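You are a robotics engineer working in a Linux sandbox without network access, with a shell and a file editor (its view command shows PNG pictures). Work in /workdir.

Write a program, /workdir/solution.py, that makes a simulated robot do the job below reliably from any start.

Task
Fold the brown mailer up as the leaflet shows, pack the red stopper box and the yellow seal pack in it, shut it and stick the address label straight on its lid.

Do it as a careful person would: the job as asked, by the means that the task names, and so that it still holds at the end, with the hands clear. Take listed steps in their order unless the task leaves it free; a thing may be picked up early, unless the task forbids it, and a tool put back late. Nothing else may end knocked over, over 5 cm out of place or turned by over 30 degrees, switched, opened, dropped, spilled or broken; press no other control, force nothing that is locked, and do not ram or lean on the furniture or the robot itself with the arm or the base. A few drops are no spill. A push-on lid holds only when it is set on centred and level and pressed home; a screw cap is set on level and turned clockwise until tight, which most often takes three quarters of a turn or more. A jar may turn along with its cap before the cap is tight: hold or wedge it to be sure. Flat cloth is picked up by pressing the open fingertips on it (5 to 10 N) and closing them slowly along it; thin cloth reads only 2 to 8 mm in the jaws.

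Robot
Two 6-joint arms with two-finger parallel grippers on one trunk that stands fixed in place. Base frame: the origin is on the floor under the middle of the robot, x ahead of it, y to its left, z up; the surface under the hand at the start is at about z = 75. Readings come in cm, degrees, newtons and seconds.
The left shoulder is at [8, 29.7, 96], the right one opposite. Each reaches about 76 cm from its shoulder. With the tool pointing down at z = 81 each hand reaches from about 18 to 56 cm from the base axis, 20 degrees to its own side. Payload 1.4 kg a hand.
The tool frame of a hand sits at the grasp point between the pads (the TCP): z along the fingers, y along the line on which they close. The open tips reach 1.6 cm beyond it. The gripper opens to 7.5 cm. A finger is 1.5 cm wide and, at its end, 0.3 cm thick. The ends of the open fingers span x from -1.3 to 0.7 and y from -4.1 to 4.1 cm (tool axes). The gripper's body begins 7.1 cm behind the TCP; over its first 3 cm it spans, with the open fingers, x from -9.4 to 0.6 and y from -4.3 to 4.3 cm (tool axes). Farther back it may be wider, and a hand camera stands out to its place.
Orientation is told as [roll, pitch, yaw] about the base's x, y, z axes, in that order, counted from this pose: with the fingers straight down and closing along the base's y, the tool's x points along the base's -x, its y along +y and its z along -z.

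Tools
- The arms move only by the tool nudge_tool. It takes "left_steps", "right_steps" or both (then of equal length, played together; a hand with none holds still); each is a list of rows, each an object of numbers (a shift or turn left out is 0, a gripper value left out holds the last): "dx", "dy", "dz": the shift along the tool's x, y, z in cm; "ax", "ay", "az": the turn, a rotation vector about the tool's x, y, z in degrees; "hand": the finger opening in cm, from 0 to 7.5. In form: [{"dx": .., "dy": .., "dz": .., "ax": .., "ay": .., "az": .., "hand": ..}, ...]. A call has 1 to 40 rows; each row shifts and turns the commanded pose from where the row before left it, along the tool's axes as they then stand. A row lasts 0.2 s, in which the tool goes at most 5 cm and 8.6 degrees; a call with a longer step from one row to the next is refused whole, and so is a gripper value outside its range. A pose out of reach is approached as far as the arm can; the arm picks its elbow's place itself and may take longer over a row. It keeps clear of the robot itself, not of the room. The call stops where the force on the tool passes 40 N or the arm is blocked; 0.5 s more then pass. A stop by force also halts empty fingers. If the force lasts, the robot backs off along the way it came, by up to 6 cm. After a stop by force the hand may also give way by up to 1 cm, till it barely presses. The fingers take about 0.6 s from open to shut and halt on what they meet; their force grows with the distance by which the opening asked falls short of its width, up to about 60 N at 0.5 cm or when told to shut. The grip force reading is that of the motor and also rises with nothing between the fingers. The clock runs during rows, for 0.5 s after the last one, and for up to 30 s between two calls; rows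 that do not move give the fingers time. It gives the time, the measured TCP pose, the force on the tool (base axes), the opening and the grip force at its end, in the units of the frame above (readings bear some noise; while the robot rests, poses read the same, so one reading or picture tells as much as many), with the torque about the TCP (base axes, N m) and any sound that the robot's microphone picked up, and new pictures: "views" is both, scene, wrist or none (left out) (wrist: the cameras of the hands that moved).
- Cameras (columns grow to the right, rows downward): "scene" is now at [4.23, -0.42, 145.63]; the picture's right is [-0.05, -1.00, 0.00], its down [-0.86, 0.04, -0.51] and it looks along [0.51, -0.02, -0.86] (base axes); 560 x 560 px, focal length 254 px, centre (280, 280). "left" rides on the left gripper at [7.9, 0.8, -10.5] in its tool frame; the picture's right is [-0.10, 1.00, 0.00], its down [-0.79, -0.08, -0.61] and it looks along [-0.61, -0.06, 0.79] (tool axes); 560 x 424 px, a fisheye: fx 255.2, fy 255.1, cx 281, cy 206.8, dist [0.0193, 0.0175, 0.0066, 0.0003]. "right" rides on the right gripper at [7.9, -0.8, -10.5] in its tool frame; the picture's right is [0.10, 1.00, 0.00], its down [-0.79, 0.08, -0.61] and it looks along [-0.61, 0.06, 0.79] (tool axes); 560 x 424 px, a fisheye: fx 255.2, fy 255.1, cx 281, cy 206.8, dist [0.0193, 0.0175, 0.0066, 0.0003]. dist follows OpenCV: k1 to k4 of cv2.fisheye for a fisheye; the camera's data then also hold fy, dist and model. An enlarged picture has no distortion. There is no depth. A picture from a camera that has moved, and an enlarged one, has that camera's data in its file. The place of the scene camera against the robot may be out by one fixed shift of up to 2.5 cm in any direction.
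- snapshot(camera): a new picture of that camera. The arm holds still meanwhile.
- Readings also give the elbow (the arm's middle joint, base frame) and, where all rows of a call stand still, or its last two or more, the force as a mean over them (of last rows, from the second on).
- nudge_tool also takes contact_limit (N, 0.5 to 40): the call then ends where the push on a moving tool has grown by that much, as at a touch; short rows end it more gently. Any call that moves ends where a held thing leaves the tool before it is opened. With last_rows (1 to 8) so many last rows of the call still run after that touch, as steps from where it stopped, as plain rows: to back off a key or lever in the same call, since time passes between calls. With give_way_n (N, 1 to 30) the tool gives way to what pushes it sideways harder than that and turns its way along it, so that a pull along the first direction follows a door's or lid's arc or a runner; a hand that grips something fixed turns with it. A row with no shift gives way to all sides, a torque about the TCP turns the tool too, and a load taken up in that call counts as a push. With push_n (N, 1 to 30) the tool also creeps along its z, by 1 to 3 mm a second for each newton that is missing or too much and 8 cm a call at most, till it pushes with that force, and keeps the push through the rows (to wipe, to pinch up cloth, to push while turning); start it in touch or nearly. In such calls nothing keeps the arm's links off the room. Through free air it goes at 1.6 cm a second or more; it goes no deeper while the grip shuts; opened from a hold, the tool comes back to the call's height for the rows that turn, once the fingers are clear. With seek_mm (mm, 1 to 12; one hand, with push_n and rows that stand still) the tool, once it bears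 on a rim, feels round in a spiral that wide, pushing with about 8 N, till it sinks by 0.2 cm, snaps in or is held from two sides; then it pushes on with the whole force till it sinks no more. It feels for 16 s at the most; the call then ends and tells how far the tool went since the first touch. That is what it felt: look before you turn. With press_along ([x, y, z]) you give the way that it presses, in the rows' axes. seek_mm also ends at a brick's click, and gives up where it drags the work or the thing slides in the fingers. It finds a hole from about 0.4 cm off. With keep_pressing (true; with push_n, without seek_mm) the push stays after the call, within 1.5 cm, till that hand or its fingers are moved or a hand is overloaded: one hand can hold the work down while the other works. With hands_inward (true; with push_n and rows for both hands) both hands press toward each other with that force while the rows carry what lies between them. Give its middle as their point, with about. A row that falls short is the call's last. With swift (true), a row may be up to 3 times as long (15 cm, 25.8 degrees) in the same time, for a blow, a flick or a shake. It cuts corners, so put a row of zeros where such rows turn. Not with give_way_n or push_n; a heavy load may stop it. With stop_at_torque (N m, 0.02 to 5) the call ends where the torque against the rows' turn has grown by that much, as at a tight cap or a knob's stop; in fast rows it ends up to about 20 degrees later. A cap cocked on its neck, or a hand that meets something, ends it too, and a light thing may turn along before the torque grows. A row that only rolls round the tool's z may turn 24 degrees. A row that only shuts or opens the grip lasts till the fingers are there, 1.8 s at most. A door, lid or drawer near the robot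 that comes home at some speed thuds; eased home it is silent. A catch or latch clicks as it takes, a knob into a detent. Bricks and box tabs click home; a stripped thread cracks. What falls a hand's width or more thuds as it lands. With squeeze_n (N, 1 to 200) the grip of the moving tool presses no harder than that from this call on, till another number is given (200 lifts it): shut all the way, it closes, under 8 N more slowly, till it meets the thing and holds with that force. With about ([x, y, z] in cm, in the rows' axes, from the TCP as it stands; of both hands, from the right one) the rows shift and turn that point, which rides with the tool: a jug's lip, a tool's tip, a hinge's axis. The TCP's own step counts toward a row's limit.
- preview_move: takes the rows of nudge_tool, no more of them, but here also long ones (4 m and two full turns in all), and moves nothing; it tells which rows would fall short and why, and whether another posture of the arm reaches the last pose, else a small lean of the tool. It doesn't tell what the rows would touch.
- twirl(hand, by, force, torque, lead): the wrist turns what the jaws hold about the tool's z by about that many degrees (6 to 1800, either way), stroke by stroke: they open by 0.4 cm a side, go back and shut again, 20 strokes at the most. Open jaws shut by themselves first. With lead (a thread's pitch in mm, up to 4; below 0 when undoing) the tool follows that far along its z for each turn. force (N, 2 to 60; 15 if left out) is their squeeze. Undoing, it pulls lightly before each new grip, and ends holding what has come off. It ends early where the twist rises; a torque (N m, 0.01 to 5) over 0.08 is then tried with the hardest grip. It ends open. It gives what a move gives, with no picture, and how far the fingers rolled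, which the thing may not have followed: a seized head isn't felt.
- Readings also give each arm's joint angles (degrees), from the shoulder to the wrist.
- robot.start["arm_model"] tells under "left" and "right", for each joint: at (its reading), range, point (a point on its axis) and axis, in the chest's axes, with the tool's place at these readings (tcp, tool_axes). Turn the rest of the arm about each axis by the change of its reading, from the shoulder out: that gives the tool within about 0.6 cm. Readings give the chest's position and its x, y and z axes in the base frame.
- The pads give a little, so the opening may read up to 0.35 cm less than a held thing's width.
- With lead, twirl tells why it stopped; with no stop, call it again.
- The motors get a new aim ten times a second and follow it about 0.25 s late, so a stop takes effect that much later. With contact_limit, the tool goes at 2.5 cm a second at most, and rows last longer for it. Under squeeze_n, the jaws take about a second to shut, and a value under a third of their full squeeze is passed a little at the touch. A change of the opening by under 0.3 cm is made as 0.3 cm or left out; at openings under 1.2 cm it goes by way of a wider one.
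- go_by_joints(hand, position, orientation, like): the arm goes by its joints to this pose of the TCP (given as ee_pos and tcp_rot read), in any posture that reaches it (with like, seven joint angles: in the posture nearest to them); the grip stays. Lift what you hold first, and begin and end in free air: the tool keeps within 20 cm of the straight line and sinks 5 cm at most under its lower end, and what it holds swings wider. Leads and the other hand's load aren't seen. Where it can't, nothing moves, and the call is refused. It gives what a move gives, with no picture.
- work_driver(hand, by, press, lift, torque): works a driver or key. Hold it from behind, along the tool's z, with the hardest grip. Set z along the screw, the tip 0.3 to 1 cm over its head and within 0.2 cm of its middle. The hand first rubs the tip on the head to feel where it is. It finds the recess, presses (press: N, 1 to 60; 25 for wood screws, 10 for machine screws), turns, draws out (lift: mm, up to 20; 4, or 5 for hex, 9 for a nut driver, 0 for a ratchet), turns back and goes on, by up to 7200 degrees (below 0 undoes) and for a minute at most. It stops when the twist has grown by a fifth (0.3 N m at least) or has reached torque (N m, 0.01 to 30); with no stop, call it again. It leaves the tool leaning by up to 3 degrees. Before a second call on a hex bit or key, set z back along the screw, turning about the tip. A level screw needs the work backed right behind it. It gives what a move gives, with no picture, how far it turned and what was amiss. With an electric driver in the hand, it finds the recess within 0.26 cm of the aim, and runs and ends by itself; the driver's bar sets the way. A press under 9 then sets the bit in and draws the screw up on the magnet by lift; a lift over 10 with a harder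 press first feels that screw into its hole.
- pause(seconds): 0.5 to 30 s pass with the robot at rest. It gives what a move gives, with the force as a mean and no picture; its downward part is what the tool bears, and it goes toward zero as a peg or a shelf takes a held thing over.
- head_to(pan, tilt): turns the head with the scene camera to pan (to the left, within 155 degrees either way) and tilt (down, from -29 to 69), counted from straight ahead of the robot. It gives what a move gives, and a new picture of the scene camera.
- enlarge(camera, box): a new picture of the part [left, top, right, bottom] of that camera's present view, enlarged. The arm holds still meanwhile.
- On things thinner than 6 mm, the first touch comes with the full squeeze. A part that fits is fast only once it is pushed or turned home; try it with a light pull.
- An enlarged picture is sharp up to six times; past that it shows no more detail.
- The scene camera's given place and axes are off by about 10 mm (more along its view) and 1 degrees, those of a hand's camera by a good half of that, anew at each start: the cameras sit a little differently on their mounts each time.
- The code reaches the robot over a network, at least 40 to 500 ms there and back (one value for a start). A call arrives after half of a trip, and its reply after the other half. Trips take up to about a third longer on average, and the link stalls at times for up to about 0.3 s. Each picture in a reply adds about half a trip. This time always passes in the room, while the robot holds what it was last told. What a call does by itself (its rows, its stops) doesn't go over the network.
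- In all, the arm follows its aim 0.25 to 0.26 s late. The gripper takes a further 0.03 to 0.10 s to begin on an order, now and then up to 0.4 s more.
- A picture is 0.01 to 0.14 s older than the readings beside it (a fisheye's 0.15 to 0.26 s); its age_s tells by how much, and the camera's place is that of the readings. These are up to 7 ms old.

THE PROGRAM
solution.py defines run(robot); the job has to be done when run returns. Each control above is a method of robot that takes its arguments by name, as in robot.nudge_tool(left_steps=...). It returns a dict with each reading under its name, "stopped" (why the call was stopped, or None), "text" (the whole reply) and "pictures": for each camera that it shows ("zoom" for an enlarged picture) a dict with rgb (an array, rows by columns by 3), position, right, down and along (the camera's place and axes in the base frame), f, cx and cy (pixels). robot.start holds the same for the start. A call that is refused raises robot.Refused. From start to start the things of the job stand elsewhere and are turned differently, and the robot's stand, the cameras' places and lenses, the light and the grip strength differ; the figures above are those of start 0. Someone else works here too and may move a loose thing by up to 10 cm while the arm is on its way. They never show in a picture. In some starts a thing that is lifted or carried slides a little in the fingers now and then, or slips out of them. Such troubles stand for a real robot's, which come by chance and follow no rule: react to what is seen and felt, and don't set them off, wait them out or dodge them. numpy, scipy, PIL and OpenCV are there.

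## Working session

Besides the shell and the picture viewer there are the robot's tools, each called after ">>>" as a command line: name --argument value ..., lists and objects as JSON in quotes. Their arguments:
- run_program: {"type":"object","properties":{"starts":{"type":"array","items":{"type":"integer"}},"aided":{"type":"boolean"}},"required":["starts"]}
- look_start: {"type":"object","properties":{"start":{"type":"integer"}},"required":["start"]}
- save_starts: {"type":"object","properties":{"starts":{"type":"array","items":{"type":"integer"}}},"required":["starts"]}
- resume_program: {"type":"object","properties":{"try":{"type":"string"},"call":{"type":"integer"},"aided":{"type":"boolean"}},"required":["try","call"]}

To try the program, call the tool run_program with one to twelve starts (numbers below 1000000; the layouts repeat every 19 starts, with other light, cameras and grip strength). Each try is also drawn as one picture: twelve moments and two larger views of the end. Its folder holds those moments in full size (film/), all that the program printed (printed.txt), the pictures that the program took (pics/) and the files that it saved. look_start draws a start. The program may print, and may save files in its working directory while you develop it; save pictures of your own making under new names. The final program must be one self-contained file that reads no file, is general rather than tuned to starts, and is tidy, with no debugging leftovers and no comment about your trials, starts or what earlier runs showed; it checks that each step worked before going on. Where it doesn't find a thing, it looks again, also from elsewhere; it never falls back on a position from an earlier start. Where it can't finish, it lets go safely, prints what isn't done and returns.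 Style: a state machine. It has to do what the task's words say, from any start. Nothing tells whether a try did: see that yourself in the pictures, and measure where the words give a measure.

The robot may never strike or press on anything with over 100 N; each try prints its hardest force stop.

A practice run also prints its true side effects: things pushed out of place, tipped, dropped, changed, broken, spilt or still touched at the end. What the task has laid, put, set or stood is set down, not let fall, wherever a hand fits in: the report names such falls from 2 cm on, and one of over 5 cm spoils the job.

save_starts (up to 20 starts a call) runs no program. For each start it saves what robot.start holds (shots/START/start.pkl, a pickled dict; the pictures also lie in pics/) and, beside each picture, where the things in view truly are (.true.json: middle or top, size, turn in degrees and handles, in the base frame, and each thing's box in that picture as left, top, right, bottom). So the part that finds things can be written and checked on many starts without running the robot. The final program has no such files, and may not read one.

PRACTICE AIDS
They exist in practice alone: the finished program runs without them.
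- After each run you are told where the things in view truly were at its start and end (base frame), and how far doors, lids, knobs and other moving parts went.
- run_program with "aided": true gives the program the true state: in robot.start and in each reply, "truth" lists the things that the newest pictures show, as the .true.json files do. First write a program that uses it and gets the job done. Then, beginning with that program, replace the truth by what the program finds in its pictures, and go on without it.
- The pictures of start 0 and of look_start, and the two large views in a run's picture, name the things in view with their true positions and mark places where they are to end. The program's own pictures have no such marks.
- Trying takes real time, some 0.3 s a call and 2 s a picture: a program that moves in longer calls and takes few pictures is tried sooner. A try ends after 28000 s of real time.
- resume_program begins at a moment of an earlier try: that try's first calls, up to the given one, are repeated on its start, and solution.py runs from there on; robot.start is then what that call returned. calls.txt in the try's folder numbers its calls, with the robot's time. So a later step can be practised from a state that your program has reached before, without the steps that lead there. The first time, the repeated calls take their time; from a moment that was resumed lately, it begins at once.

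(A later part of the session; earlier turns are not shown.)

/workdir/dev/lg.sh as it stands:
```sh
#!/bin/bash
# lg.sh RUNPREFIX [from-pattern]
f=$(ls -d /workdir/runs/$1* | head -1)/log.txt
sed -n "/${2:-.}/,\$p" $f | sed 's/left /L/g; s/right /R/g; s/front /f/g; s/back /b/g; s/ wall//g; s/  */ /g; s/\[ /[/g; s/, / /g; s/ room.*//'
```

```bash
cd /workdir/runs; for d in 028_start28 028_start47 028_start9; do ../dev/lg.sh $d "stage 2" | grep -E ' T ' | head -5 | cut -c1-150; done; grep -n "^def unpinch" -A2 ../dev/f2.py
```

```text
 T 36 M [43.6 0.9 77.9] -90.0 10; Lbear 92; bwall -1; lid 10; Rbear 90
 T 40 M [43.6 0.9 77.2] -90.0 7; fwall 2; Lbear 90; bwall 3; Llid wing 1; lid 2
 T 43 M [43.7 0.8 75.2] -89.0 0; fwall 21; Lbear 90; Louter 1; Rbear 90
 T 45 M [43.7 0.8 75.1] -89.0 0; fwall 131; Lbear 90; Rbear 90
 T 47 M [43.7 0.8 75.1] -89.0 0; fwall 158; Lbear 90; Rfear -64; Lfear -64; Rbear 90
 T 36 M [43.8 0.7 77.8] -90.0 10; Lbear 92; Llid wing 1; bwall -1; lid 9; Lfear 1; Rbear 90
 T 40 M [43.8 0.8 77.2] -90.0 7; fwall 2; Lbear 91; bwall 3; Louter -1; Llid wing 1; Lfear 1; lid 2
 T 43 M [43.8 0.8 75.1] -89.0 0; fwall 23; Lbear 91; Louter 1; Lfear 1; Rbear 90
 T 45 M [43.8 0.8 75.1] -89.0 0; fwall 131; Lbear 91; Rbear 90
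 T 47 M [43.8 0.8 75.1] -89.0 0; fwall 159; Rfear -69; Lbear 91; Lfear -69; Rbear 90
 T 36 M [43.9 0.8 78.1] -90.0 10; Lbear 92; bwall -1; lid 9; Lfear 1; Rbear 90
 T 40 M [43.9 1.1 77.3] -89.0 7; fwall 2; Lbear 90; bwall 2; Llid wing 1; Lfear 1; lid 2
 T 43 M [43.9 0.9 75.2] -89.0 0; fwall 22; Lbear 90; Louter 1; Lfear 1; Rbear 90
 T 45 M [43.9 0.9 75.1] -89.0 0; fwall 130; Lbear 90; Rbear 90
 T 47 M [43.9 0.9 75.1] -89.0 0; fwall 159; Rfear -66; Lbear 90; Lfear -66; Rbear 90
46:def unpinch(g,h,o=5,dz=7):
47-    p,R=g.pose(h);go(g,h,[(p,R,None),(p,R,o),(p+EZ*dz,R,o)],speed=2)
48-def carry(g,h,c,yaw=0,speed=1.5):
```

```bash
cd /workdir/dev; ls; wc -l fin/*.py; ls /workdir/runs | tail -20
```

```text
b.sh
blank.png
build.py
core.py
dry.py
e1.py
e2.py
e3.py
e4.py
exp0.py
f1.py
f2.py
f2_corner.py
f2_run31.py
f2_twohand.py
feas.py
fin
fitg.py
fitg2.py
fitk.py
flt.sh
fp.py
geom.py
guard.py
ideal.py
lay.py
lg.sh
ls.sh
mc.sh
mcs.py
mk.py
mk1.py
mont.py
rd.py
rect.py
rep.py
rooms.pkl
rooms19.pkl
s1.py
s2.py
s3.py
sh.sh
sh2.sh
sim.py
t.sh
t3.py
t4.py
t_kin.py
tabs.py
top.py
vis.py
vt.py
vtest.py
wd.py
x1.py
x2.py
x3.py
   304 fin/a_core.py
   235 fin/b_shape.py
   151 fin/c_arms.py
   266 fin/d_plan.py
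   262 fin/e_eyes.py
   399 fin/f_moves.py
   741 fin/g_job.py
    34 fin/z_dev.py
    36 fin/z_run.py
  2428 total
032_start208
033_start202
034_start202
035_start28
035_start9
036_start6
037_start6
038_start16
039_start1
039_start11
039_start12
039_start14
039_start15
039_start17
039_start2
039_start3
039_start6
039_start7
039_start8
039_start9
```

```bash
cd /workdir/dev; cat fin/a_core.py fin/c_arms.py
```

```text
"""Fold the mailer, pack it, shut it and label it."""
import functools
import itertools
import re
from collections import Counter, namedtuple

import cv2
import numpy as np
from scipy import ndimage
from scipy.optimize import least_squares
from scipy.spatial import cKDTree
from scipy.spatial.distance import cdist
from scipy.spatial.transform import Rotation
from scipy.special import expit


class Trouble(Exception):
    """A step did not go as it should."""


Pose = namedtuple("Pose", "p R opening", defaults=(None,))

SIDE = {"left": 1, "right": -1}
OTHER = {"left": "right", "right": "left"}
DOWN = np.diag([-1.0, 1.0, -1.0])
EX, EY, EZ = np.eye(3)


def vec(*a):
    return np.array(a, float)


def unit(v):
    return np.asarray(v, float) / np.linalg.norm(v)


def turn(axis, degrees):
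    return cv2.Rodrigues(np.asarray(axis, float) * np.radians(degrees))[0]


def rotvec(R):
    return Rotation.from_matrix(R).as_rotvec(degrees=True)


def from_rotvec(v):
    return Rotation.from_rotvec(v, degrees=True).as_matrix()


def from_rpy(rpy):
    return Rotation.from_euler("xyz", rpy, degrees=True).as_matrix() @ DOWN


def heading(v):
    return np.degrees(np.arctan2(v[1], v[0]))


def wrap(a):
    return (a + 180.0) % 360.0 - 180.0


def axes(z, x):
    """Tool axes with the fingers along z and the tool's x as near to x as can be."""
    z = unit(z)
    x = unit(np.asarray(x, float) - z * np.dot(x, z))
    return np.column_stack([x, np.cross(z, x), z])


JOINT_LOW = vec(-148, -88, 2, -88, 2, -118)
JOINT_HIGH = vec(173, 118, 175, 88, 178, 118)


def joints_for(hand, p, R):
    """Joint angles that put the TCP at p with axes R, and the least room (degrees) to a limit."""
    s = SIDE[hand]
    w = p - 16.63 * R[:, 2] - 4.4 * R[:, 0] - vec(6, 30 * s, 96)
    az = np.arctan2(w[1], w[0])
    radial, lateral = vec(np.cos(az), np.sin(az), 0), vec(-np.sin(az), np.cos(az), 0)
    z = R[:, 2]
    q6 = np.arccos(np.clip(-s * z @ lateral, -1, 1))
    pitch = np.arctan2(z @ radial, z[2]) % (2 * np.pi)
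    x0 = radial * np.cos(pitch) - EZ * np.sin(pitch)
    q7 = s * np.arctan2(-np.cross(x0, R[:, 0]) @ z, x0 @ R[:, 0])
    r, h = w @ radial - 2 - 7.4 * np.sin(pitch), w[2] - 7.4 * np.cos(pitch)
    upper, fore, bend = 26.4, np.hypot(24.5, 6), np.arctan2(6, 24.5)
    d = np.hypot(r, h)
    c = (d * d - upper ** 2 - fore ** 2) / (2 * upper * fore)
    elbow = np.arccos(np.clip(c, -1, 1))
    q2 = np.arctan2(r, h) - np.arctan2(fore * np.sin(elbow), upper + fore * np.cos(elbow))
    q4 = elbow + bend
    q = np.degrees([-s * az, q2, q4, pitch - q2 - q4, q6, q7])
    room = min((q - JOINT_LOW).min(), (JOINT_HIGH - q).min(), (upper + fore - d) * 10)
    return q, room


def chain(hand, q):
    """Points on and axes of the six joints, and the TCP's place and axes."""
    s = SIDE[hand]
    steps = (vec(6, 30 * s, 96), vec(2, 0, 0), vec(0, 0, 26.4), vec(-6, 0, 24.5), vec(0, 0, 7.4), vec(0, 0, 0))
    hinges = (-s * EZ, EY, EY, EY, -s * EX, EY)
    p, R, points, dirs = np.zeros(3), np.eye(3), [], []
    for step, hinge, angle in zip(steps, hinges, q):
        p = p + R @ step
        points.append(p)
        dirs.append(R @ hinge)
        R = R @ turn(hinge, angle)
    return np.array(points), np.array(dirs), p + R @ vec(4.4, -16.63 * s, 0), R @ axes(-s * EY, EX)


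def joint_axes(hand, pose):
    return chain(hand, joints_for(hand, pose.p, pose.R)[0])[1]


STIFFNESS = vec(80, 80, 80, 10, 10, 10)


def pushing(hand, pose, force, point):
    """The pose to ask for, so that the soft arm stands at pose and pushes with force at point."""
    q, _ = joints_for(hand, pose.p, pose.R)
    points, dirs, p0, R0 = chain(hand, q)
    torque = np.cross(dirs, (point - points) / 100) @ force
    _, _, p1, R1 = chain(hand, q + np.degrees(torque / STIFFNESS))
    return Pose(pose.p + p1 - p0, R1 @ R0.T @ pose.R, pose.opening)


def swung(pose, centre, T):
    return Pose(centre + T @ (pose.p - centre), T @ pose.R, pose.opening)


def shifted(pose, shift):
    return pose._replace(p=pose.p + shift)


def opened(pose, opening):
    return pose._replace(opening=opening)


def backed(pose, distance):
    return shifted(pose, -distance * pose.R[:, 2])


TABLE = 75.0
DECK = (13.5, 84.0)
CARD = 0.25
TIP = vec(0, 0, 1.6)


def rectangle(u0, u1, v0, v1):
    return [(u0, v0), (u1, v0), (u1, v1), (u0, v1)]


def cut_out():
    """The blank's panels: parent, a point on the crease, its axis and the outline (u to the lid, v to the left)."""
    tuck = [(25.24, 8.25), (29.6, 8.25), (31.15, 7.6), (31.8, 6.05)]
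    ear = [(6.45, 9.48), (6.45, 14.75), (6.8, 15.1), (11.4, 15.1), (12.8, 12.65), (13, 9.48)]
    wing = [(13.5, 8.7), (14.1, 10.7), (15.3, 12.2), (16.9, 13.7), (18.6, 14.85), (22.4, 14.85), (24.55, 8.7)]
    panels = {
        "base": (None, (0, 0), EX, rectangle(-6.15, 6.15, -9.83, 9.83)),
        "front wall": ("base", (-6.15, 0), EY, rectangle(-13.15, -6.15, -9.48, 9.48)),
        "back wall": ("base", (6.15, 0), -EY, rectangle(6.15, 13.23, -9.48, 9.48)),
        "lid": ("back wall", (13.23, 0), -EY, rectangle(13.23, 25.24, -8.7, 8.7)),
        "tuck flap": ("lid", (25.24, 0), -EY, tuck + [(u, -v) for u, v in tuck[::-1]]),
    }
    for hand, s in SIDE.items():
        for name, parent, v0, outline in (
                ("front ear", "front wall", 9.48, [(-u, v) for u, v in ear]),
                ("back ear", "back wall", 9.48, ear),
                ("lid wing", "lid", 8.7, wing),
                ("outer wall", "base", 9.83, rectangle(-6.27, 6.27, 9.83, 16.92)),
                ("wall top", hand + " outer wall", 16.92, rectangle(-5.85, 5.85, 16.92, 17.6)),
                ("inner wall", hand + " wall top", 17.6, [(-5.85, 17.6), (5.85, 17.6), (5.55, 24.35), (-5.55, 24.35)])):
            panels[f"{hand} {name}"] = (parent, (0, s * v0), s * EX, [(u, s * v) for u, v in outline])
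    return {name: (parent, vec(*point, 0), axis, np.c_[outline, np.zeros(len(outline))])
            for name, (parent, point, axis, outline) in panels.items()}


PANELS = cut_out()


def fill(outline, step=1.2):
    """Points all over a flat outline."""
    low, high = outline.min(0), outline.max(0)
    grid = [(u, v, 0) for u in np.arange(low[0], high[0], step) for v in np.arange(low[1], high[1], step)]
    shape = outline[:, :2].astype(np.float32)
    inside = [p for p in grid if cv2.pointPolygonTest(shape, (float(p[0]), float(p[1])), False) > 0]
    rim = [np.linspace(a, b, int(np.linalg.norm(b - a) / step) + 2) for a, b in zip(outline, np.roll(outline, -1, 0))]
    return np.vstack([np.reshape(inside, (-1, 3))] + rim)


FILLED = {name: fill(panel[3]) for name, panel in PANELS.items()}


def placements(origin, M, angles):
    """For each panel, the turn and shift that take it from the flat blank into the room."""
    placed = {"base": (M, origin + M[:, 2] * CARD / 2)}
    for name, (parent, point, axis, _) in list(PANELS.items())[1:]:
        R, t = placed[parent]
        bend = turn(axis, angles.get(name, 0))
        placed[name] = (R @ bend, t + R @ (point - bend @ point))
    return placed


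def block_points(centre, yaw, size):
    """Points on the top and the sides of a block that stands on the table."""
    a, b, height = size
    top = fill(np.c_[rectangle(-a / 2, a / 2, -b / 2, b / 2), np.zeros(4)], 1.5)
    rim = top[(np.abs(top[:, 0]) > a / 2 - 0.01) | (np.abs(top[:, 1]) > b / 2 - 0.01)]
    points = np.vstack([top + EZ * height] + [rim + EZ * z for z in np.arange(1, height - 0.5, 1.5)])
    return points @ turn(EZ, yaw).T + vec(*centre[:2], TABLE)


@functools.lru_cache(maxsize=None)
def hand_balls(opening):
    """Balls (x, y, z, radius in tool axes) that cover the fingers, the body and the camera."""
    balls = []
    for s in (1, -1):
        for z, thick in ((1.2, 0.3), (0, 0.6), (-1.5, 0.9), (-3.2, 1.6), (-5, 2.4), (-7, 2.8)):
            radius = max(0.5, thick / 2)
            for x in np.linspace(0.6 - radius, z - 2.2 + radius, int((2.8 - z) / (1.6 * radius)) + 1):
                balls.append((x, s * (opening + thick) / 2, z, radius))
    balls += [(x, y, -9, 1.9) for x in np.linspace(-7.8, -1, 4) for y in (-2.8, 0, 2.8)]
    balls += [(-4.4, 0, z, 3.3) for z in (-12, -15)]
    balls += [(2, 0, -11, 1), (4, 0, -11, 1), (6, 0, -11, 1), (8.8, 0, -11.6, 2.6)]
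    return np.array(balls)


def arm_balls(hand, q, opening):
    """Centres and radii of balls that cover the hand, the wrist and the arm, in this order."""
    points, _, p, R = chain(hand, q)
    balls = hand_balls(round(opening, 1))
    links = [np.linspace(points[5], points[3], 3), np.linspace(points[3], points[2], 7)[1:],
             np.linspace(points[2], points[1], 7)[1:]]
    centres = np.vstack([p + balls[:, :3] @ R.T] + links)
    return centres, np.r_[balls[:, 3], [3.8] * 3, [3.7] * 12]


def pose_balls(hand, pose):
    return arm_balls(hand, joints_for(hand, pose.p, pose.R)[0], pose.opening or 0)


def gap(a, b):
    """The least distance between two sets of balls."""
    return (cdist(a[0], b[0]) - a[1][:, None] - b[1]).min()


def own_room(centres, radii, hand):
    """How far an arm's balls keep from the robot's deck, its shoulder and its own upper arm."""
    moving, size = centres[:-6], radii[:-6]
    dx, dz = moving[:, 0] - DECK[0], moving[:, 2] - DECK[1]
    deck = np.hypot(np.maximum(dx, 0), np.maximum(dz, 0)) + np.minimum(np.maximum(dx, dz), 0) - size
    fixed = np.vstack([centres[-6:], vec(6, 30 * SIDE[hand], 88)])
    arm = cdist(moving[:-6], fixed).min(1) - size[:-6] - 3.7
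    return min(deck.min() - 2.5, arm.min() - 1)


class Obstacles:
    """What one arm has to keep clear of."""

    def __init__(self, hand, points, other_arm):
        self.hand, self.tree, self.other_arm = hand, cKDTree(points), other_arm

    def room(self, q, opening):
        centres, radii = arm_balls(self.hand, q, opening)
        things = (self.tree.query(centres, distance_upper_bound=12)[0] - radii).min()
        table = (centres[:, 2] - radii).min() - TABLE
        arms = gap((centres, radii), self.other_arm) - 1.5
        return min(things, table, arms, own_room(centres, radii, self.hand), 8)

    def route(self, start, goal, opening, want=3.0):
        """Joint angles to pass on the way from start to goal, and by how much the route is too tight."""
        ends = [(q, chain(self.hand, q), self.room(q, opening)) for q in (start, goal)]

        def pinch(a, b, give_up):
            worst = 0
            steps = np.linspace(a, b, int(np.abs(b - a).max() / 4) + 3)
            for q in steps[np.argsort(np.abs(np.linspace(-1, 1, len(steps))))]:
                need = min([want] + [room - 0.3 + np.abs(q - end).max() / 12 for end, _, room in ends])
                worst = max(worst, need - self.room(q, opening))
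                if worst >= give_up:
                    break
            return worst

        best, least = [start, goal], pinch(start, goal, np.inf)
        chance = np.random.default_rng(0)
        for attempt in range(150):
            if least <= 0:
                break
            spread = 4 + attempt / 8
            vias = []
            for _, (_, _, p, R), _ in ends:
                shift = chance.normal(0, spread / 2, 3) + vec(0, SIDE[self.hand] * 0.4, 0.7) * spread
                q, room = joints_for(self.hand, p + shift - R[:, 2] * chance.uniform(0, spread), R)
                if room > 4 and chance.random() < 0.75:
                    vias.append(q)
            if len(vias) < 2 and attempt % 2:
                middle = np.mean([start, goal], 0) + chance.normal(0, 2 * spread, 6)
                vias = [np.clip(middle, JOINT_LOW + 8, JOINT_HIGH - 8)]
            route, worst = [start] + vias + [goal], 0
            for a, b in zip(route, route[1:]):
                worst = max(worst, pinch(a, b, least))
                if worst >= least:
                    break
            else:
                best, least = route, worst
        return best, least
def parking(hand):
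    return Pose(vec(22, 40 * SIDE[hand], 100), DOWN, 0)


class Arms:
    """The two arms. Poses are true ones: what the motors read is put right by skew and offset."""

    def __init__(self, robot):
        self.robot, self.now, self.clicks, self.unsure = robot, dict(robot.start), 0, set()
        self.skew = {hand: np.zeros(6) for hand in SIDE}
        self.offset = {hand: np.zeros(3) for hand in SIDE}
        self.told = {hand: self.reading(hand) for hand in SIDE}

    def call(self, name, **arguments):
        try:
            reply = getattr(self.robot, name)(**arguments)
        except self.robot.Refused as refusal:
            raise Trouble(f"the robot refused a call: {refusal}") from refusal
        self.now.update(reply)
        self.clicks += "click" in str(reply.get("heard"))
        return reply

    def reading(self, hand):
        return Pose(np.array(self.now[hand + "_ee_pos"], float), from_rpy(self.now[hand + "_tcp_rot"]))

    def opening(self, hand):
        return self.now[hand + "_opening"]

    def as_true(self, hand, pose, sign=1):
        twist = from_rotvec(sign * self.skew[hand] @ joint_axes(hand, pose))
        return Pose(pose.p + sign * self.offset[hand], twist @ pose.R, pose.opening)

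    def as_read(self, hand, pose):
        return self.as_true(hand, pose, -1)

    def pose(self, hand):
        """Where the hand is."""
        return self.as_true(hand, self.reading(hand))

    def aim(self, hand):
        """Where the hand was last told to be."""
        return opened(self.as_true(hand, self.told[hand]), None)

    def point(self, hand, offset):
        """Where a point that rides with the tool is now."""
        pose = self.pose(hand)
        return pose.p + pose.R @ offset

    def balls(self, hand):
        return pose_balls(hand, opened(self.pose(hand), self.opening(hand)))

    def cover(self):
        """Balls round all that the two arms may hide from a camera."""
        centres, radii = (np.concatenate(part) for part in zip(*map(self.balls, SIDE)))
        return centres, radii + np.where(radii > 3, 1.1, 0.3)

    def reaches(self, hand, pose, joints, body):
        """Whether the arm gets there with that many degrees to spare, and that clear of the robot's body."""
        q, room = joints_for(hand, *self.as_read(hand, pose)[:2])
        return room > joints and own_room(*arm_balls(hand, q, pose.opening or 0), hand) > body

    def rows(self, ways, speed, spin):
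        """The rows that lead through the poses, and for each row the pose that it heads for."""
        rows, legs, last = {hand: [] for hand in ways}, [], dict(self.told)
        for leg, goals in enumerate(zip(*ways.values())):
            steps = {hand: (goal.p - last[hand].p, rotvec(last[hand].R.T @ goal.R)) for hand, goal in zip(ways, goals)}
            count = int(np.ceil(max(max(1, np.linalg.norm(shift) / speed, np.linalg.norm(angle) / spin)
                                    for shift, angle in steps.values())))
            legs += [leg] * count
            for (hand, (shift, angle)), goal in zip(steps.items(), goals):
                for i in range(count):
                    R = last[hand].R @ from_rotvec(angle * i / count)
                    row = dict(zip(("dx", "dy", "dz", "ax", "ay", "az"), (np.r_[shift @ R, angle] / count).tolist()))
                    rows[hand].append(row if goal.opening is None else {**row, "hand": float(goal.opening)})
                last[hand] = goal
        return rows, legs

    def play(self, ways, speed, spin, options):
        length = max(map(len, ways.values()))
        ways = {hand: way + way[-1:] * (length - len(way)) for hand, way in ways.items()}
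        rows, legs = self.rows(ways, speed, spin)
        for first in range(0, len(legs), 40):
            steps = {hand + "_steps": rows[hand][first:first + 40] for hand in ways}
            reply = self.call("nudge_tool", **steps, **options)
            if any("out of reach" in key for key in reply):
                self.told.update({hand: self.reading(hand) for hand in ways})
                self.unsure.update(ways)
                raise Trouble("a pose was out of reach")
            if reply["stopped"]:
                # A stop makes both hands' measured poses their commanded ones.
                meant, self.told = self.told, {hand: self.reading(hand) for hand in SIDE}
                self.unsure.update(SIDE)
                row = re.search(r"row (\d+).*left the tool", reply["stopped"])
                if not row:
                    raise Trouble(reply["stopped"])
                leg = legs[min(first + max(int(row[1]) - 1, 0), len(legs) - 1)]
                rest = {hand: ways[hand][leg:] if hand in ways else [opened(meant[hand], None)] for hand in SIDE}
                return self.play(rest, speed, spin, {})
        self.told.update({hand: way[-1] for hand, way in ways.items()})

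    def move(self, ways, speed=3.0):
        """Take each hand through its poses, in rows of at most speed (cm)."""
        ways = {hand: [self.as_read(hand, pose) for pose in way] for hand, way in ways.items()}
        self.play(ways, speed, min(7, 2 + 2.5 * speed), {})

    def go(self, hand, *way, speed=3.0):
        self.move({hand: way}, speed)

    def grip(self, hand, opening, squeeze=200):
        """Move the fingers only."""
        self.play({hand: [opened(self.told[hand], opening)]}, 1, 1, {"squeeze_n": squeeze})

    def anchor(self, hand):
        """After a stop, give the arm its pose anew in the base frame, so that it is known again."""
        if hand in self.unsure:
            pose = self.told[hand]
            rpy = Rotation.from_matrix(pose.R @ DOWN).as_euler("xyz", degrees=True)
            before = self.reading(hand).p - pose.p
            self.call("go_by_joints", hand=hand, position=pose.p.tolist(), orientation=rpy.tolist(),
                      like=list(self.now[hand + "_joint angles"]))
            note("anchored", hand, before, self.reading(hand).p - pose.p, self.reading(OTHER[hand]).p - self.told[OTHER[hand]].p)
            self.unsure.discard(hand)

    def settle(self, hand, p, rounds=3):
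        """Make up for the soft joints until the TCP stands at p. Gives by how much the aim lies off p."""
        for _ in range(rounds):
            error = p - self.pose(hand).p
            size = np.linalg.norm(error)
            if size < 0.25:
                break
            self.go(hand, shifted(self.aim(hand), 0.9 * error * min(1, 3 / size)), speed=0.6)
        return self.aim(hand).p - p

    def way_to(self, hand, pose, points, want=3.0):
        """Poses that lead through free air to pose, clear of the points and of the other arm."""
        goal, room = joints_for(hand, pose.p, pose.R)
        if room < -6:
            raise Trouble(f"the {hand} hand cannot reach its place")
        start = joints_for(hand, *self.aim(hand)[:2])[0]
        opening = max(self.opening(hand) if pose.opening is None else pose.opening, 0)
        route, tight = Obstacles(hand, points, self.balls(OTHER[hand])).route(start, goal, opening, want)
        note("route", hand, len(route), round(tight, 1)) if tight > 0.3 or len(route) > 2 else 0
        way = []
        for a, b in zip(route, route[1:]):
            for count in itertools.count(max(1, int(np.abs(b - a).max() / 6))):
                leg = [Pose(*chain(hand, q)[2:], pose.opening) for q in np.linspace(a, b, count + 1)]
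                if all(np.linalg.norm(m.p - n.p) < 2.95 and np.linalg.norm(rotvec(m.R.T @ n.R)) < 6.8
                       for m, n in zip(leg, leg[1:])):
                    break
            way += leg[1:]
        return way[:-1] + [pose]
```

```bash
cd /workdir/dev; cat fin/g_job.py | head -400
```

```text
def both(crease, value):
    return {f"{hand} {crease}": value for hand in SIDE}


def flap(hand, outer, top, inner):
    return {f"{hand} outer wall": outer, f"{hand} wall top": top, f"{hand} inner wall": inner}


OPEN_BOX = {"front wall": 90, "back wall": 90, **both("front ear", 90), **both("back ear", 90),
            **flap("left", 90, 90, 90), **flap("right", 90, 90, 90)}
UNSEEN = ground((20, -60), (80, 60), 2, FEEDER[2] + 0.5).reshape(-1, 3)


class Bench:
    """What the robot knows of the work before it, and the skills that the steps share."""

    def __init__(self, robot):
        self.arms = Arms(robot)
        self.eyes = Eyes(self.arms)
        self.shape = self.room = self.zone = self.load = None
        self.items, self.stations, self.moved = {}, {}, set()

    @property
    def place(self):
        return vec(*self.shape.origin[:2], heading(self.shape.M[:, 0]))

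    def side(self, hand):
        return Side(hand, self.shape.origin, self.shape.M)

    def angle(self, crease):
        return self.shape.angles.get(crease, 0)

    def card(self):
        return card_points(self.shape.angles)

    def expect(self, angles=(), place=None):
        """Note what a move should have done to the mailer."""
        x, y, yaw = self.place if place is None else place
        self.shape = Shape(vec(x, y, TABLE), turn(EZ, yaw), {**self.shape.angles, **dict(angles)})

    def look(self, ranges=()):
        """See where the mailer is, and how the creases stand that may be anywhere within ranges."""
        ranges, points, fits = dict(ranges), put(self.card(), self.place), []
        low, high = points.min(0), points.max(0)
        for reach in (3, 12):
            view = self.eyes.close((low + high) / 2, (high - low).max() + 3 * reach + 4)
            shape = fit(view, self.shape, ranges, reach)[1]
            fits.append((share_met(view, shape), shape))
            if fits[-1][0] > 0.5:
                break
        share, shape = max(fits, key=lambda result: result[0])
        note("  look", share, vec(*shape.origin[:2], heading(shape.M[:, 0])), *[f"{n} {shape.angles[n]:.0f}" for n in ranges])
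        if share < 0.3:
            raise Trouble("the mailer does not look as it should")
        self.expect({name: shape.angles[name] for name in ranges}, vec(*shape.origin[:2], heading(shape.M[:, 0])))

    def confirm(self):
        """With a hand about to touch it, make sure that the mailer is still where it was."""
        before = self.place
        self.look()
        if not near(self.place, before, (1.2, 1.2, 4)):
            raise Trouble("the mailer has been moved")

    def find(self, name):
        known = self.items.get(name)
        item = known and self.eyes.item_near(name, self.shape, known.place)
        item = item or self.eyes.search(self.eyes.find_item, name, self.shape)
        if not item:
            raise Trouble(f"did not find the {name}")
        self.items[name] = item
        return item

    def obstacles(self, but=None):
        if self.room is None:
            return UNSEEN
        things = [item_points(item) for name, item in self.items.items() if name != but]
        return np.vstack([put(self.card(), self.place), self.room.fixed] + things)

    def travel(self, hand, pose, *more, want=3.0, but=None):
        self.arms.go(hand, *self.arms.way_to(hand, pose, self.obstacles(but), want), *more)

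    def work(self, hand, strokes):
        for speed, way in strokes:
            self.arms.go(hand, *way, speed=speed)

    def reach(self, hand, strokes, confirm=False):
        """Go through free air to where the strokes begin, and make them."""
        (speed, way), *rest = strokes
        if confirm or speed < 3:
            self.travel(hand, way[0])
            if confirm:
                self.confirm()
            self.work(hand, [(speed, way[1:])] * (len(way) > 1) + rest)
        else:
            self.travel(hand, *way)
            self.work(hand, rest)

    def together(self, strokes):
        """Both hands go to where their strokes begin, and make them in step."""
        for hand in SIDE:
            self.travel(hand, strokes[hand][0][1][0])
        self.confirm()
        for (speed, left), (_, right) in zip(strokes["left"], strokes["right"]):
            self.arms.move({"left": left, "right": right}, speed)

    def park(self, *hands):
        for hand in hands or SIDE:
            if np.linalg.norm(self.arms.aim(hand).p - parking(hand).p) > 0.1:
                self.travel(hand, parking(hand))
            self.arms.anchor(hand)

    def check_hold(self, hand):
        if not 0.08 < self.arms.opening(hand) < 1.5:
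            raise Trouble(f"the {hand} hand has no hold on the card")

    def take(self, hand, grip, squeeze=200, confirm=True):
        """Grip an upright part of the mailer from above. Gives the hand's pose."""
        self.reach(hand, [(3, from_above(grip))], confirm)
        self.arms.grip(hand, 0, squeeze)
        self.check_hold(hand)
        return opened(self.arms.pose(hand), 0)

    def release(self, hand, up=8.0, back=0.0):
        """Ease off, open the fingers and draw them away."""
        pose = self.arms.pose(hand)
        self.arms.go(hand, pose, speed=1)
        self.arms.grip(hand, 3)
        self.arms.go(hand, shifted(backed(pose, back), up * EZ), speed=2)

    def lift_off(self, hand, up=9.0):
        pose = self.arms.pose(hand)
        self.arms.go(hand, pose, shifted(pose, up * EZ), speed=2)

    def carry(self, hand, goal):
        aim = self.arms.aim(hand)
        self.arms.go(hand, *[carried(aim, self.place, place) for place in between(self.place, goal)[1:]], speed=1.5)
        self.expect(place=goal)
        self.check_hold(hand)

    def haul(self, hand, grip, goal, squeeze=200):
        """Take hold of the mailer and slide it to goal. The hand keeps its hold."""
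        places = [] if near(self.place, goal, (1, 1, 3)) else self.room.path(self.card(), self.place, goal, hand, grip)
        self.take(hand, grip, squeeze)
        for place in places:
            self.carry(hand, place)
        self.look()
        for _ in range(2):
            if near(self.place, goal, (1, 1, 3)):
                break
            self.carry(hand, goal)
            self.look()

    def pick(self, name, hand, grasp):
        item = self.items[name]
        pose = taking(grasp, item.place)
        self.travel(hand, shifted(pose, 4.5 * EZ))
        slack = self.arms.settle(hand, pose.p + 4.5 * EZ)
        self.arms.go(hand, shifted(pose, slack), speed=1)
        if self.arms.pose(hand).p[2] > pose.p[2] + 1.3:
            raise Trouble(f"a finger came down on something beside the {name}")
        self.arms.settle(hand, pose.p, 1)
        self.arms.grip(hand, 0, 25)
        if abs(self.arms.opening(hand) + 0.15 - item.size[1]) > 0.6:
            raise Trouble(f"did not get the {name} squarely")
        self.load = name, hand, grasp
        self.arms.go(hand, opened(shifted(pose, 5.5 * EZ), 0), speed=1)

    def check_load(self):
        name, hand, _ = self.load
        if self.arms.opening(hand) < self.items[name].size[1] - 1:
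            self.load = None
            raise Trouble(f"the {name} slipped out of the fingers")

    def set_down(self, place, heights, floor=0.0):
        """Lower the carried item onto place, by way of these heights, and open the fingers."""
        name, hand, grasp = self.load
        self.check_load()
        slack = self.arms.settle(hand, setting(grasp, place, heights[0]).p)
        for height in heights[1:]:
            pose = setting(grasp, place, height)
            self.arms.go(hand, shifted(pose, slack), speed=1)
            if self.arms.pose(hand).p[2] > pose.p[2] + 1.3:
                self.arms.go(hand, setting(grasp, place, heights[0]), speed=1)
                raise Trouble(f"the {name} met something on its way down")
        self.check_load()
        self.arms.settle(hand, setting(grasp, place, floor + 0.05).p, 2)
        self.arms.grip(hand, min(7.5, self.items[name].size[1] + (0.7 if floor else 2)))
        self.items[name], self.load = self.items[name]._replace(place=place), None

    def set_on_table(self, place):
        name, hand, grasp = self.load
        self.travel(hand, setting(grasp, place, 5.5), want=5.5, but=name)
        self.set_down(place, (5.5, 0.7))
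        self.arms.go(hand, shifted(self.arms.aim(hand), 5.5 * EZ), speed=1.5)

    def packing_points(self, name):
        """What will stand in the way when that item is taken to be packed."""
        others = [item_points(item) for other, item in self.items.items() if other != name]
        return np.vstack([put(card_points(OPEN_BOX), self.stations["lid"])] + others)

    def put_aside(self, name, busy):
        """Move an item off the busy points, to where it is easy to take. Tells whether there was a way to."""
        item = self.items[name]
        choice = find_grasp(self.room, item, self.obstacles(name), GRASPS, SIDE)
        busy = np.vstack([busy] + [item_points(thing) for other, thing in self.items.items() if other != name])
        place = choice and spare_place(self.room, item, *choice, busy, self.packing_points(name))
        note("aside", name, choice, item.place, place)
        if place is None:
            return False
        self.pick(name, *choice)
        self.set_on_table(place)
        self.moved.add(name)
        self.park()
        return True

    def clear(self, places):
        """Put aside the items that lie where the mailer will pass."""
        busy = np.vstack([self.zone, sweep(self.card()[::3], [self.place, *places])])
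        tree = cKDTree(busy[:, :2])
        for name in SIZES:
            if tree.query(item_points(self.find(name))[:, :2])[0].min() < (0.3 if name in self.moved else 1.5):
                self.put_aside(name, busy)

    def let_go(self):
        """After trouble: put back what is carried, free the fingers and take the hands away."""
        def free(hand):
            pose, opening = self.arms.pose(hand), self.arms.opening(hand)
            if np.linalg.norm(pose.p - parking(hand).p) > 3:
                self.arms.go(hand, pose, speed=1)
                self.arms.grip(hand, min(7.5, opening + 2 * (opening > 0.05)))
                self.arms.go(hand, backed(pose, 3), shifted(backed(pose, 5), 4 * EZ), speed=1)

        steps = [lambda: self.load and self.set_on_table(self.items[self.load[0]].place)]
        steps += [functools.partial(step, hand) for step in (free, self.park) for hand in ("right", "left")]
        for step in steps:
            try:
                step()
            except Trouble as trouble:
                print("While letting go:", trouble)
        self.load = None


class Job(Bench):
    """The state machine.

    A state starts with the hands parked. It looks whether its step is done and, if so, gives the next state.
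    If not, it does the step and gives itself, so that the result is checked.
    """

    def __init__(self, robot):
        super().__init__(robot)
        self.visits, self.latched = Counter(), set()

    def run(self):
        state = self.survey
        while state:
            self.visits[state] += 1
            note("==", state.__name__, self.visits[state], "t", self.arms.now["time"])
            if self.visits[state] > self.TRIES.get(state.__name__, 6):
                steps = list(self.LEFT_TO_DO)
                print("Not done:", "; ".join(self.LEFT_TO_DO[step] for step in steps[steps.index(state.__name__):]))
                return
            try:
                self.park()
                state = state()
            except Trouble as trouble:
                print(f"Trouble in {state.__name__}: {trouble}")
                note("TROUBLE", trouble)
                self.let_go()

    TRIES = {"survey": 3, "fold_back_ears": 14, "fold_front_ears": 7, "pack": 10}
    LEFT_TO_DO = {
        "survey": "finding the things", "fold_back_ears": "the back ears", "raise_front_wall": "the front wall",
        "fold_front_ears": "the front ears", "roll_left_side": "the back and left walls",
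        "roll_right_side": "the right wall", "pack": "packing", "shut_lid": "shutting the lid", "stick_label": "the label"}

    def survey(self):
        """Find everything, get cameras and hands to agree, and choose where each step is done."""
        self.room = None
        for self.eyes.gaze in GAZES:
            self.eyes.wide()
            self.shape = self.eyes.find_blank()
            if self.shape:
                break
        else:
            raise Trouble("did not find the flat mailer")
        sightings = {hand: self.sight(hand) for hand in SIDE}
        self.confirm()
        self.expect(place=self.place + self.eyes.calibrate(sightings))
        label = self.eyes.search(self.eyes.find_label)
        if label is None:
            raise Trouble("did not find the label")
        self.room = self.eyes.map_room(self.shape, [self.find(name) for name in SIZES], label)
        self.plan()
        return self.fold_back_ears

    def sight(self, hand):
        seen = []
        for spot, lean in POSTURES:
            if len(seen) < 3:
                self.travel(hand, Side.of(hand, np.zeros(3)).tip(spot, lean))
                seen += filter(None, [self.eyes.sight(hand, self.shape)])
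        self.park(hand)
        if len(seen) < 2:
            raise Trouble(f"the {hand} hand's camera did not see the mailer")
        return seen

    def plan(self):
        half_done = card_points({**OPEN_BOX, **flap("right", 0, 0, 0)})[::3]
        wishes = {"front wall": ((43, 2, 0), FLAT, front_wall_needs),
                  "front ears": ((37, 0, 0), FLAT, front_ears_needs),
                  "lid": ((43, 7, 0), card_points(OPEN_BOX)[::3], lid_needs)}
        self.stations = {name: self.room.station(*wish) for name, wish in wishes.items()}
        self.stations["left side"] = self.room.station(self.stations["front ears"] + (3, 0, 0), FLAT, left_side_needs)
        self.stations["right side"] = self.room.station(self.stations["lid"], half_done, right_side_needs)
        note("stations", *self.stations.values())
        scoop = poses_of(side_scoop(Side.of("left", self.stations["left side"])))
        places = [self.stations[name] for name in ("front wall", "front ears", "left side")]
        self.zone = np.vstack([sweep(FLAT, places), put(half_done, self.stations["right side"]),
                               [pose.p + vec(x, 1, 0) for pose in scoop for x in (-1, 2, 5)]])

    def fold_back_ears(self):
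        self.look(both("back ear", (0, 110)))
        flat = [hand for hand in SIDE if self.angle(hand + " back ear") < 74]
        if not flat:
            return self.raise_front_wall
        for hand, lean in itertools.product(flat, (4, 14)):
            if self.room.allows(back_ear_needs(hand, lean, self.place)):
                self.clear([self.place])
                self.fold_back_ear(hand, lean)
                return self.fold_back_ears
        goal = self.room.station((35, 2, 0), FLAT, both_ears_needs)
        hand = OTHER[flat[0]]
        if len(flat) == 1 and self.room.admits(hand, ear_grip(self.side(hand))):
            self.clear([goal])
            self.haul(hand, ear_grip(self.side(hand)), goal)
            self.release(hand)
        else:
            pair, goal = shoves(self.room, self.place, goal)[0]
            note("shove", pair, goal)
            self.clear([goal])
            self.together({hand: peg_shove(hand, pair, self.place, goal) for hand in SIDE})
            self.expect(place=goal)
        return self.fold_back_ears

    def fold_back_ear(self, hand, lean):
        ear, holder = hand + " back ear", OTHER[hand]
        self.reach(holder, ear_hold(self.side(holder), lean), confirm=True)
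        self.look()
        for drag in (5, 6.5, 8):
            if self.angle(ear) < 8:
                self.reach(hand, ear_lift(self.side(hand), lean, drag))
                self.expect({ear: 10})
                self.look({ear: (0, 35)})
        if self.angle(ear) < 8:
            raise Trouble(f"the {ear} did not come up")
        self.reach(hand, ear_fold(self.side(hand), lean))
        self.expect({ear: 88})
        self.lift_off(holder)

    def raise_front_wall(self):
        self.look({"front wall": (0, 110)})
        wall = self.angle("front wall")
        if wall > 84.5:
            return self.fold_front_ears
        station, start = self.stations["front wall"], wall
        if wall < 15 or not self.room.allows(front_wall_needs(self.place)):
            self.clear([station])
            self.haul("left", ear_grip(self.side("left")), station)
            if wall < 15:
                self.scoop_front_wall()
            self.release("left")
        self.reach("left", base_hold(self.side("left")))
        self.look({"front wall": (0, 45)} if wall < 15 else ())
        if self.angle("front wall") < 8:
            raise Trouble("the finger did not get under the front wall")
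        strokes = wall_fold(self.side("right"), 22 if wall < 15 else max(start, 36), 25 if wall > 70 else 7)
        (self.work if wall < 15 else self.reach)("right", strokes)
        self.expect({"front wall": 88, **both("front ear", -20)})
        self.lift_off("left", 11)
        self.park()
        self.look(both("front ear", (-50, 10)))
        return self.raise_front_wall

    def scoop_front_wall(self):
        """The left hand tips the blank up by its ear, so that a finger of the right one gets under the front wall."""
        above, under = wall_scoop(self.side("right"))
        level = self.arms.aim("left")
        self.reach("right", [above])
        self.arms.go("left", nose_up(self.side("left"), level), speed=0.6)
        self.work("right", [under])
        self.arms.go("left", level, speed=0.6)
        self.expect({"front wall": 22}, self.place + (0.7, 0, 0))

    def fold_front_ears(self):
        self.look(both("front ear", (-50, 110)))
        open_ears = [hand for hand in SIDE if self.angle(hand + " front ear") < 70]
        if not open_ears:
            return self.roll_left_side
        hand = open_ears[0]
```

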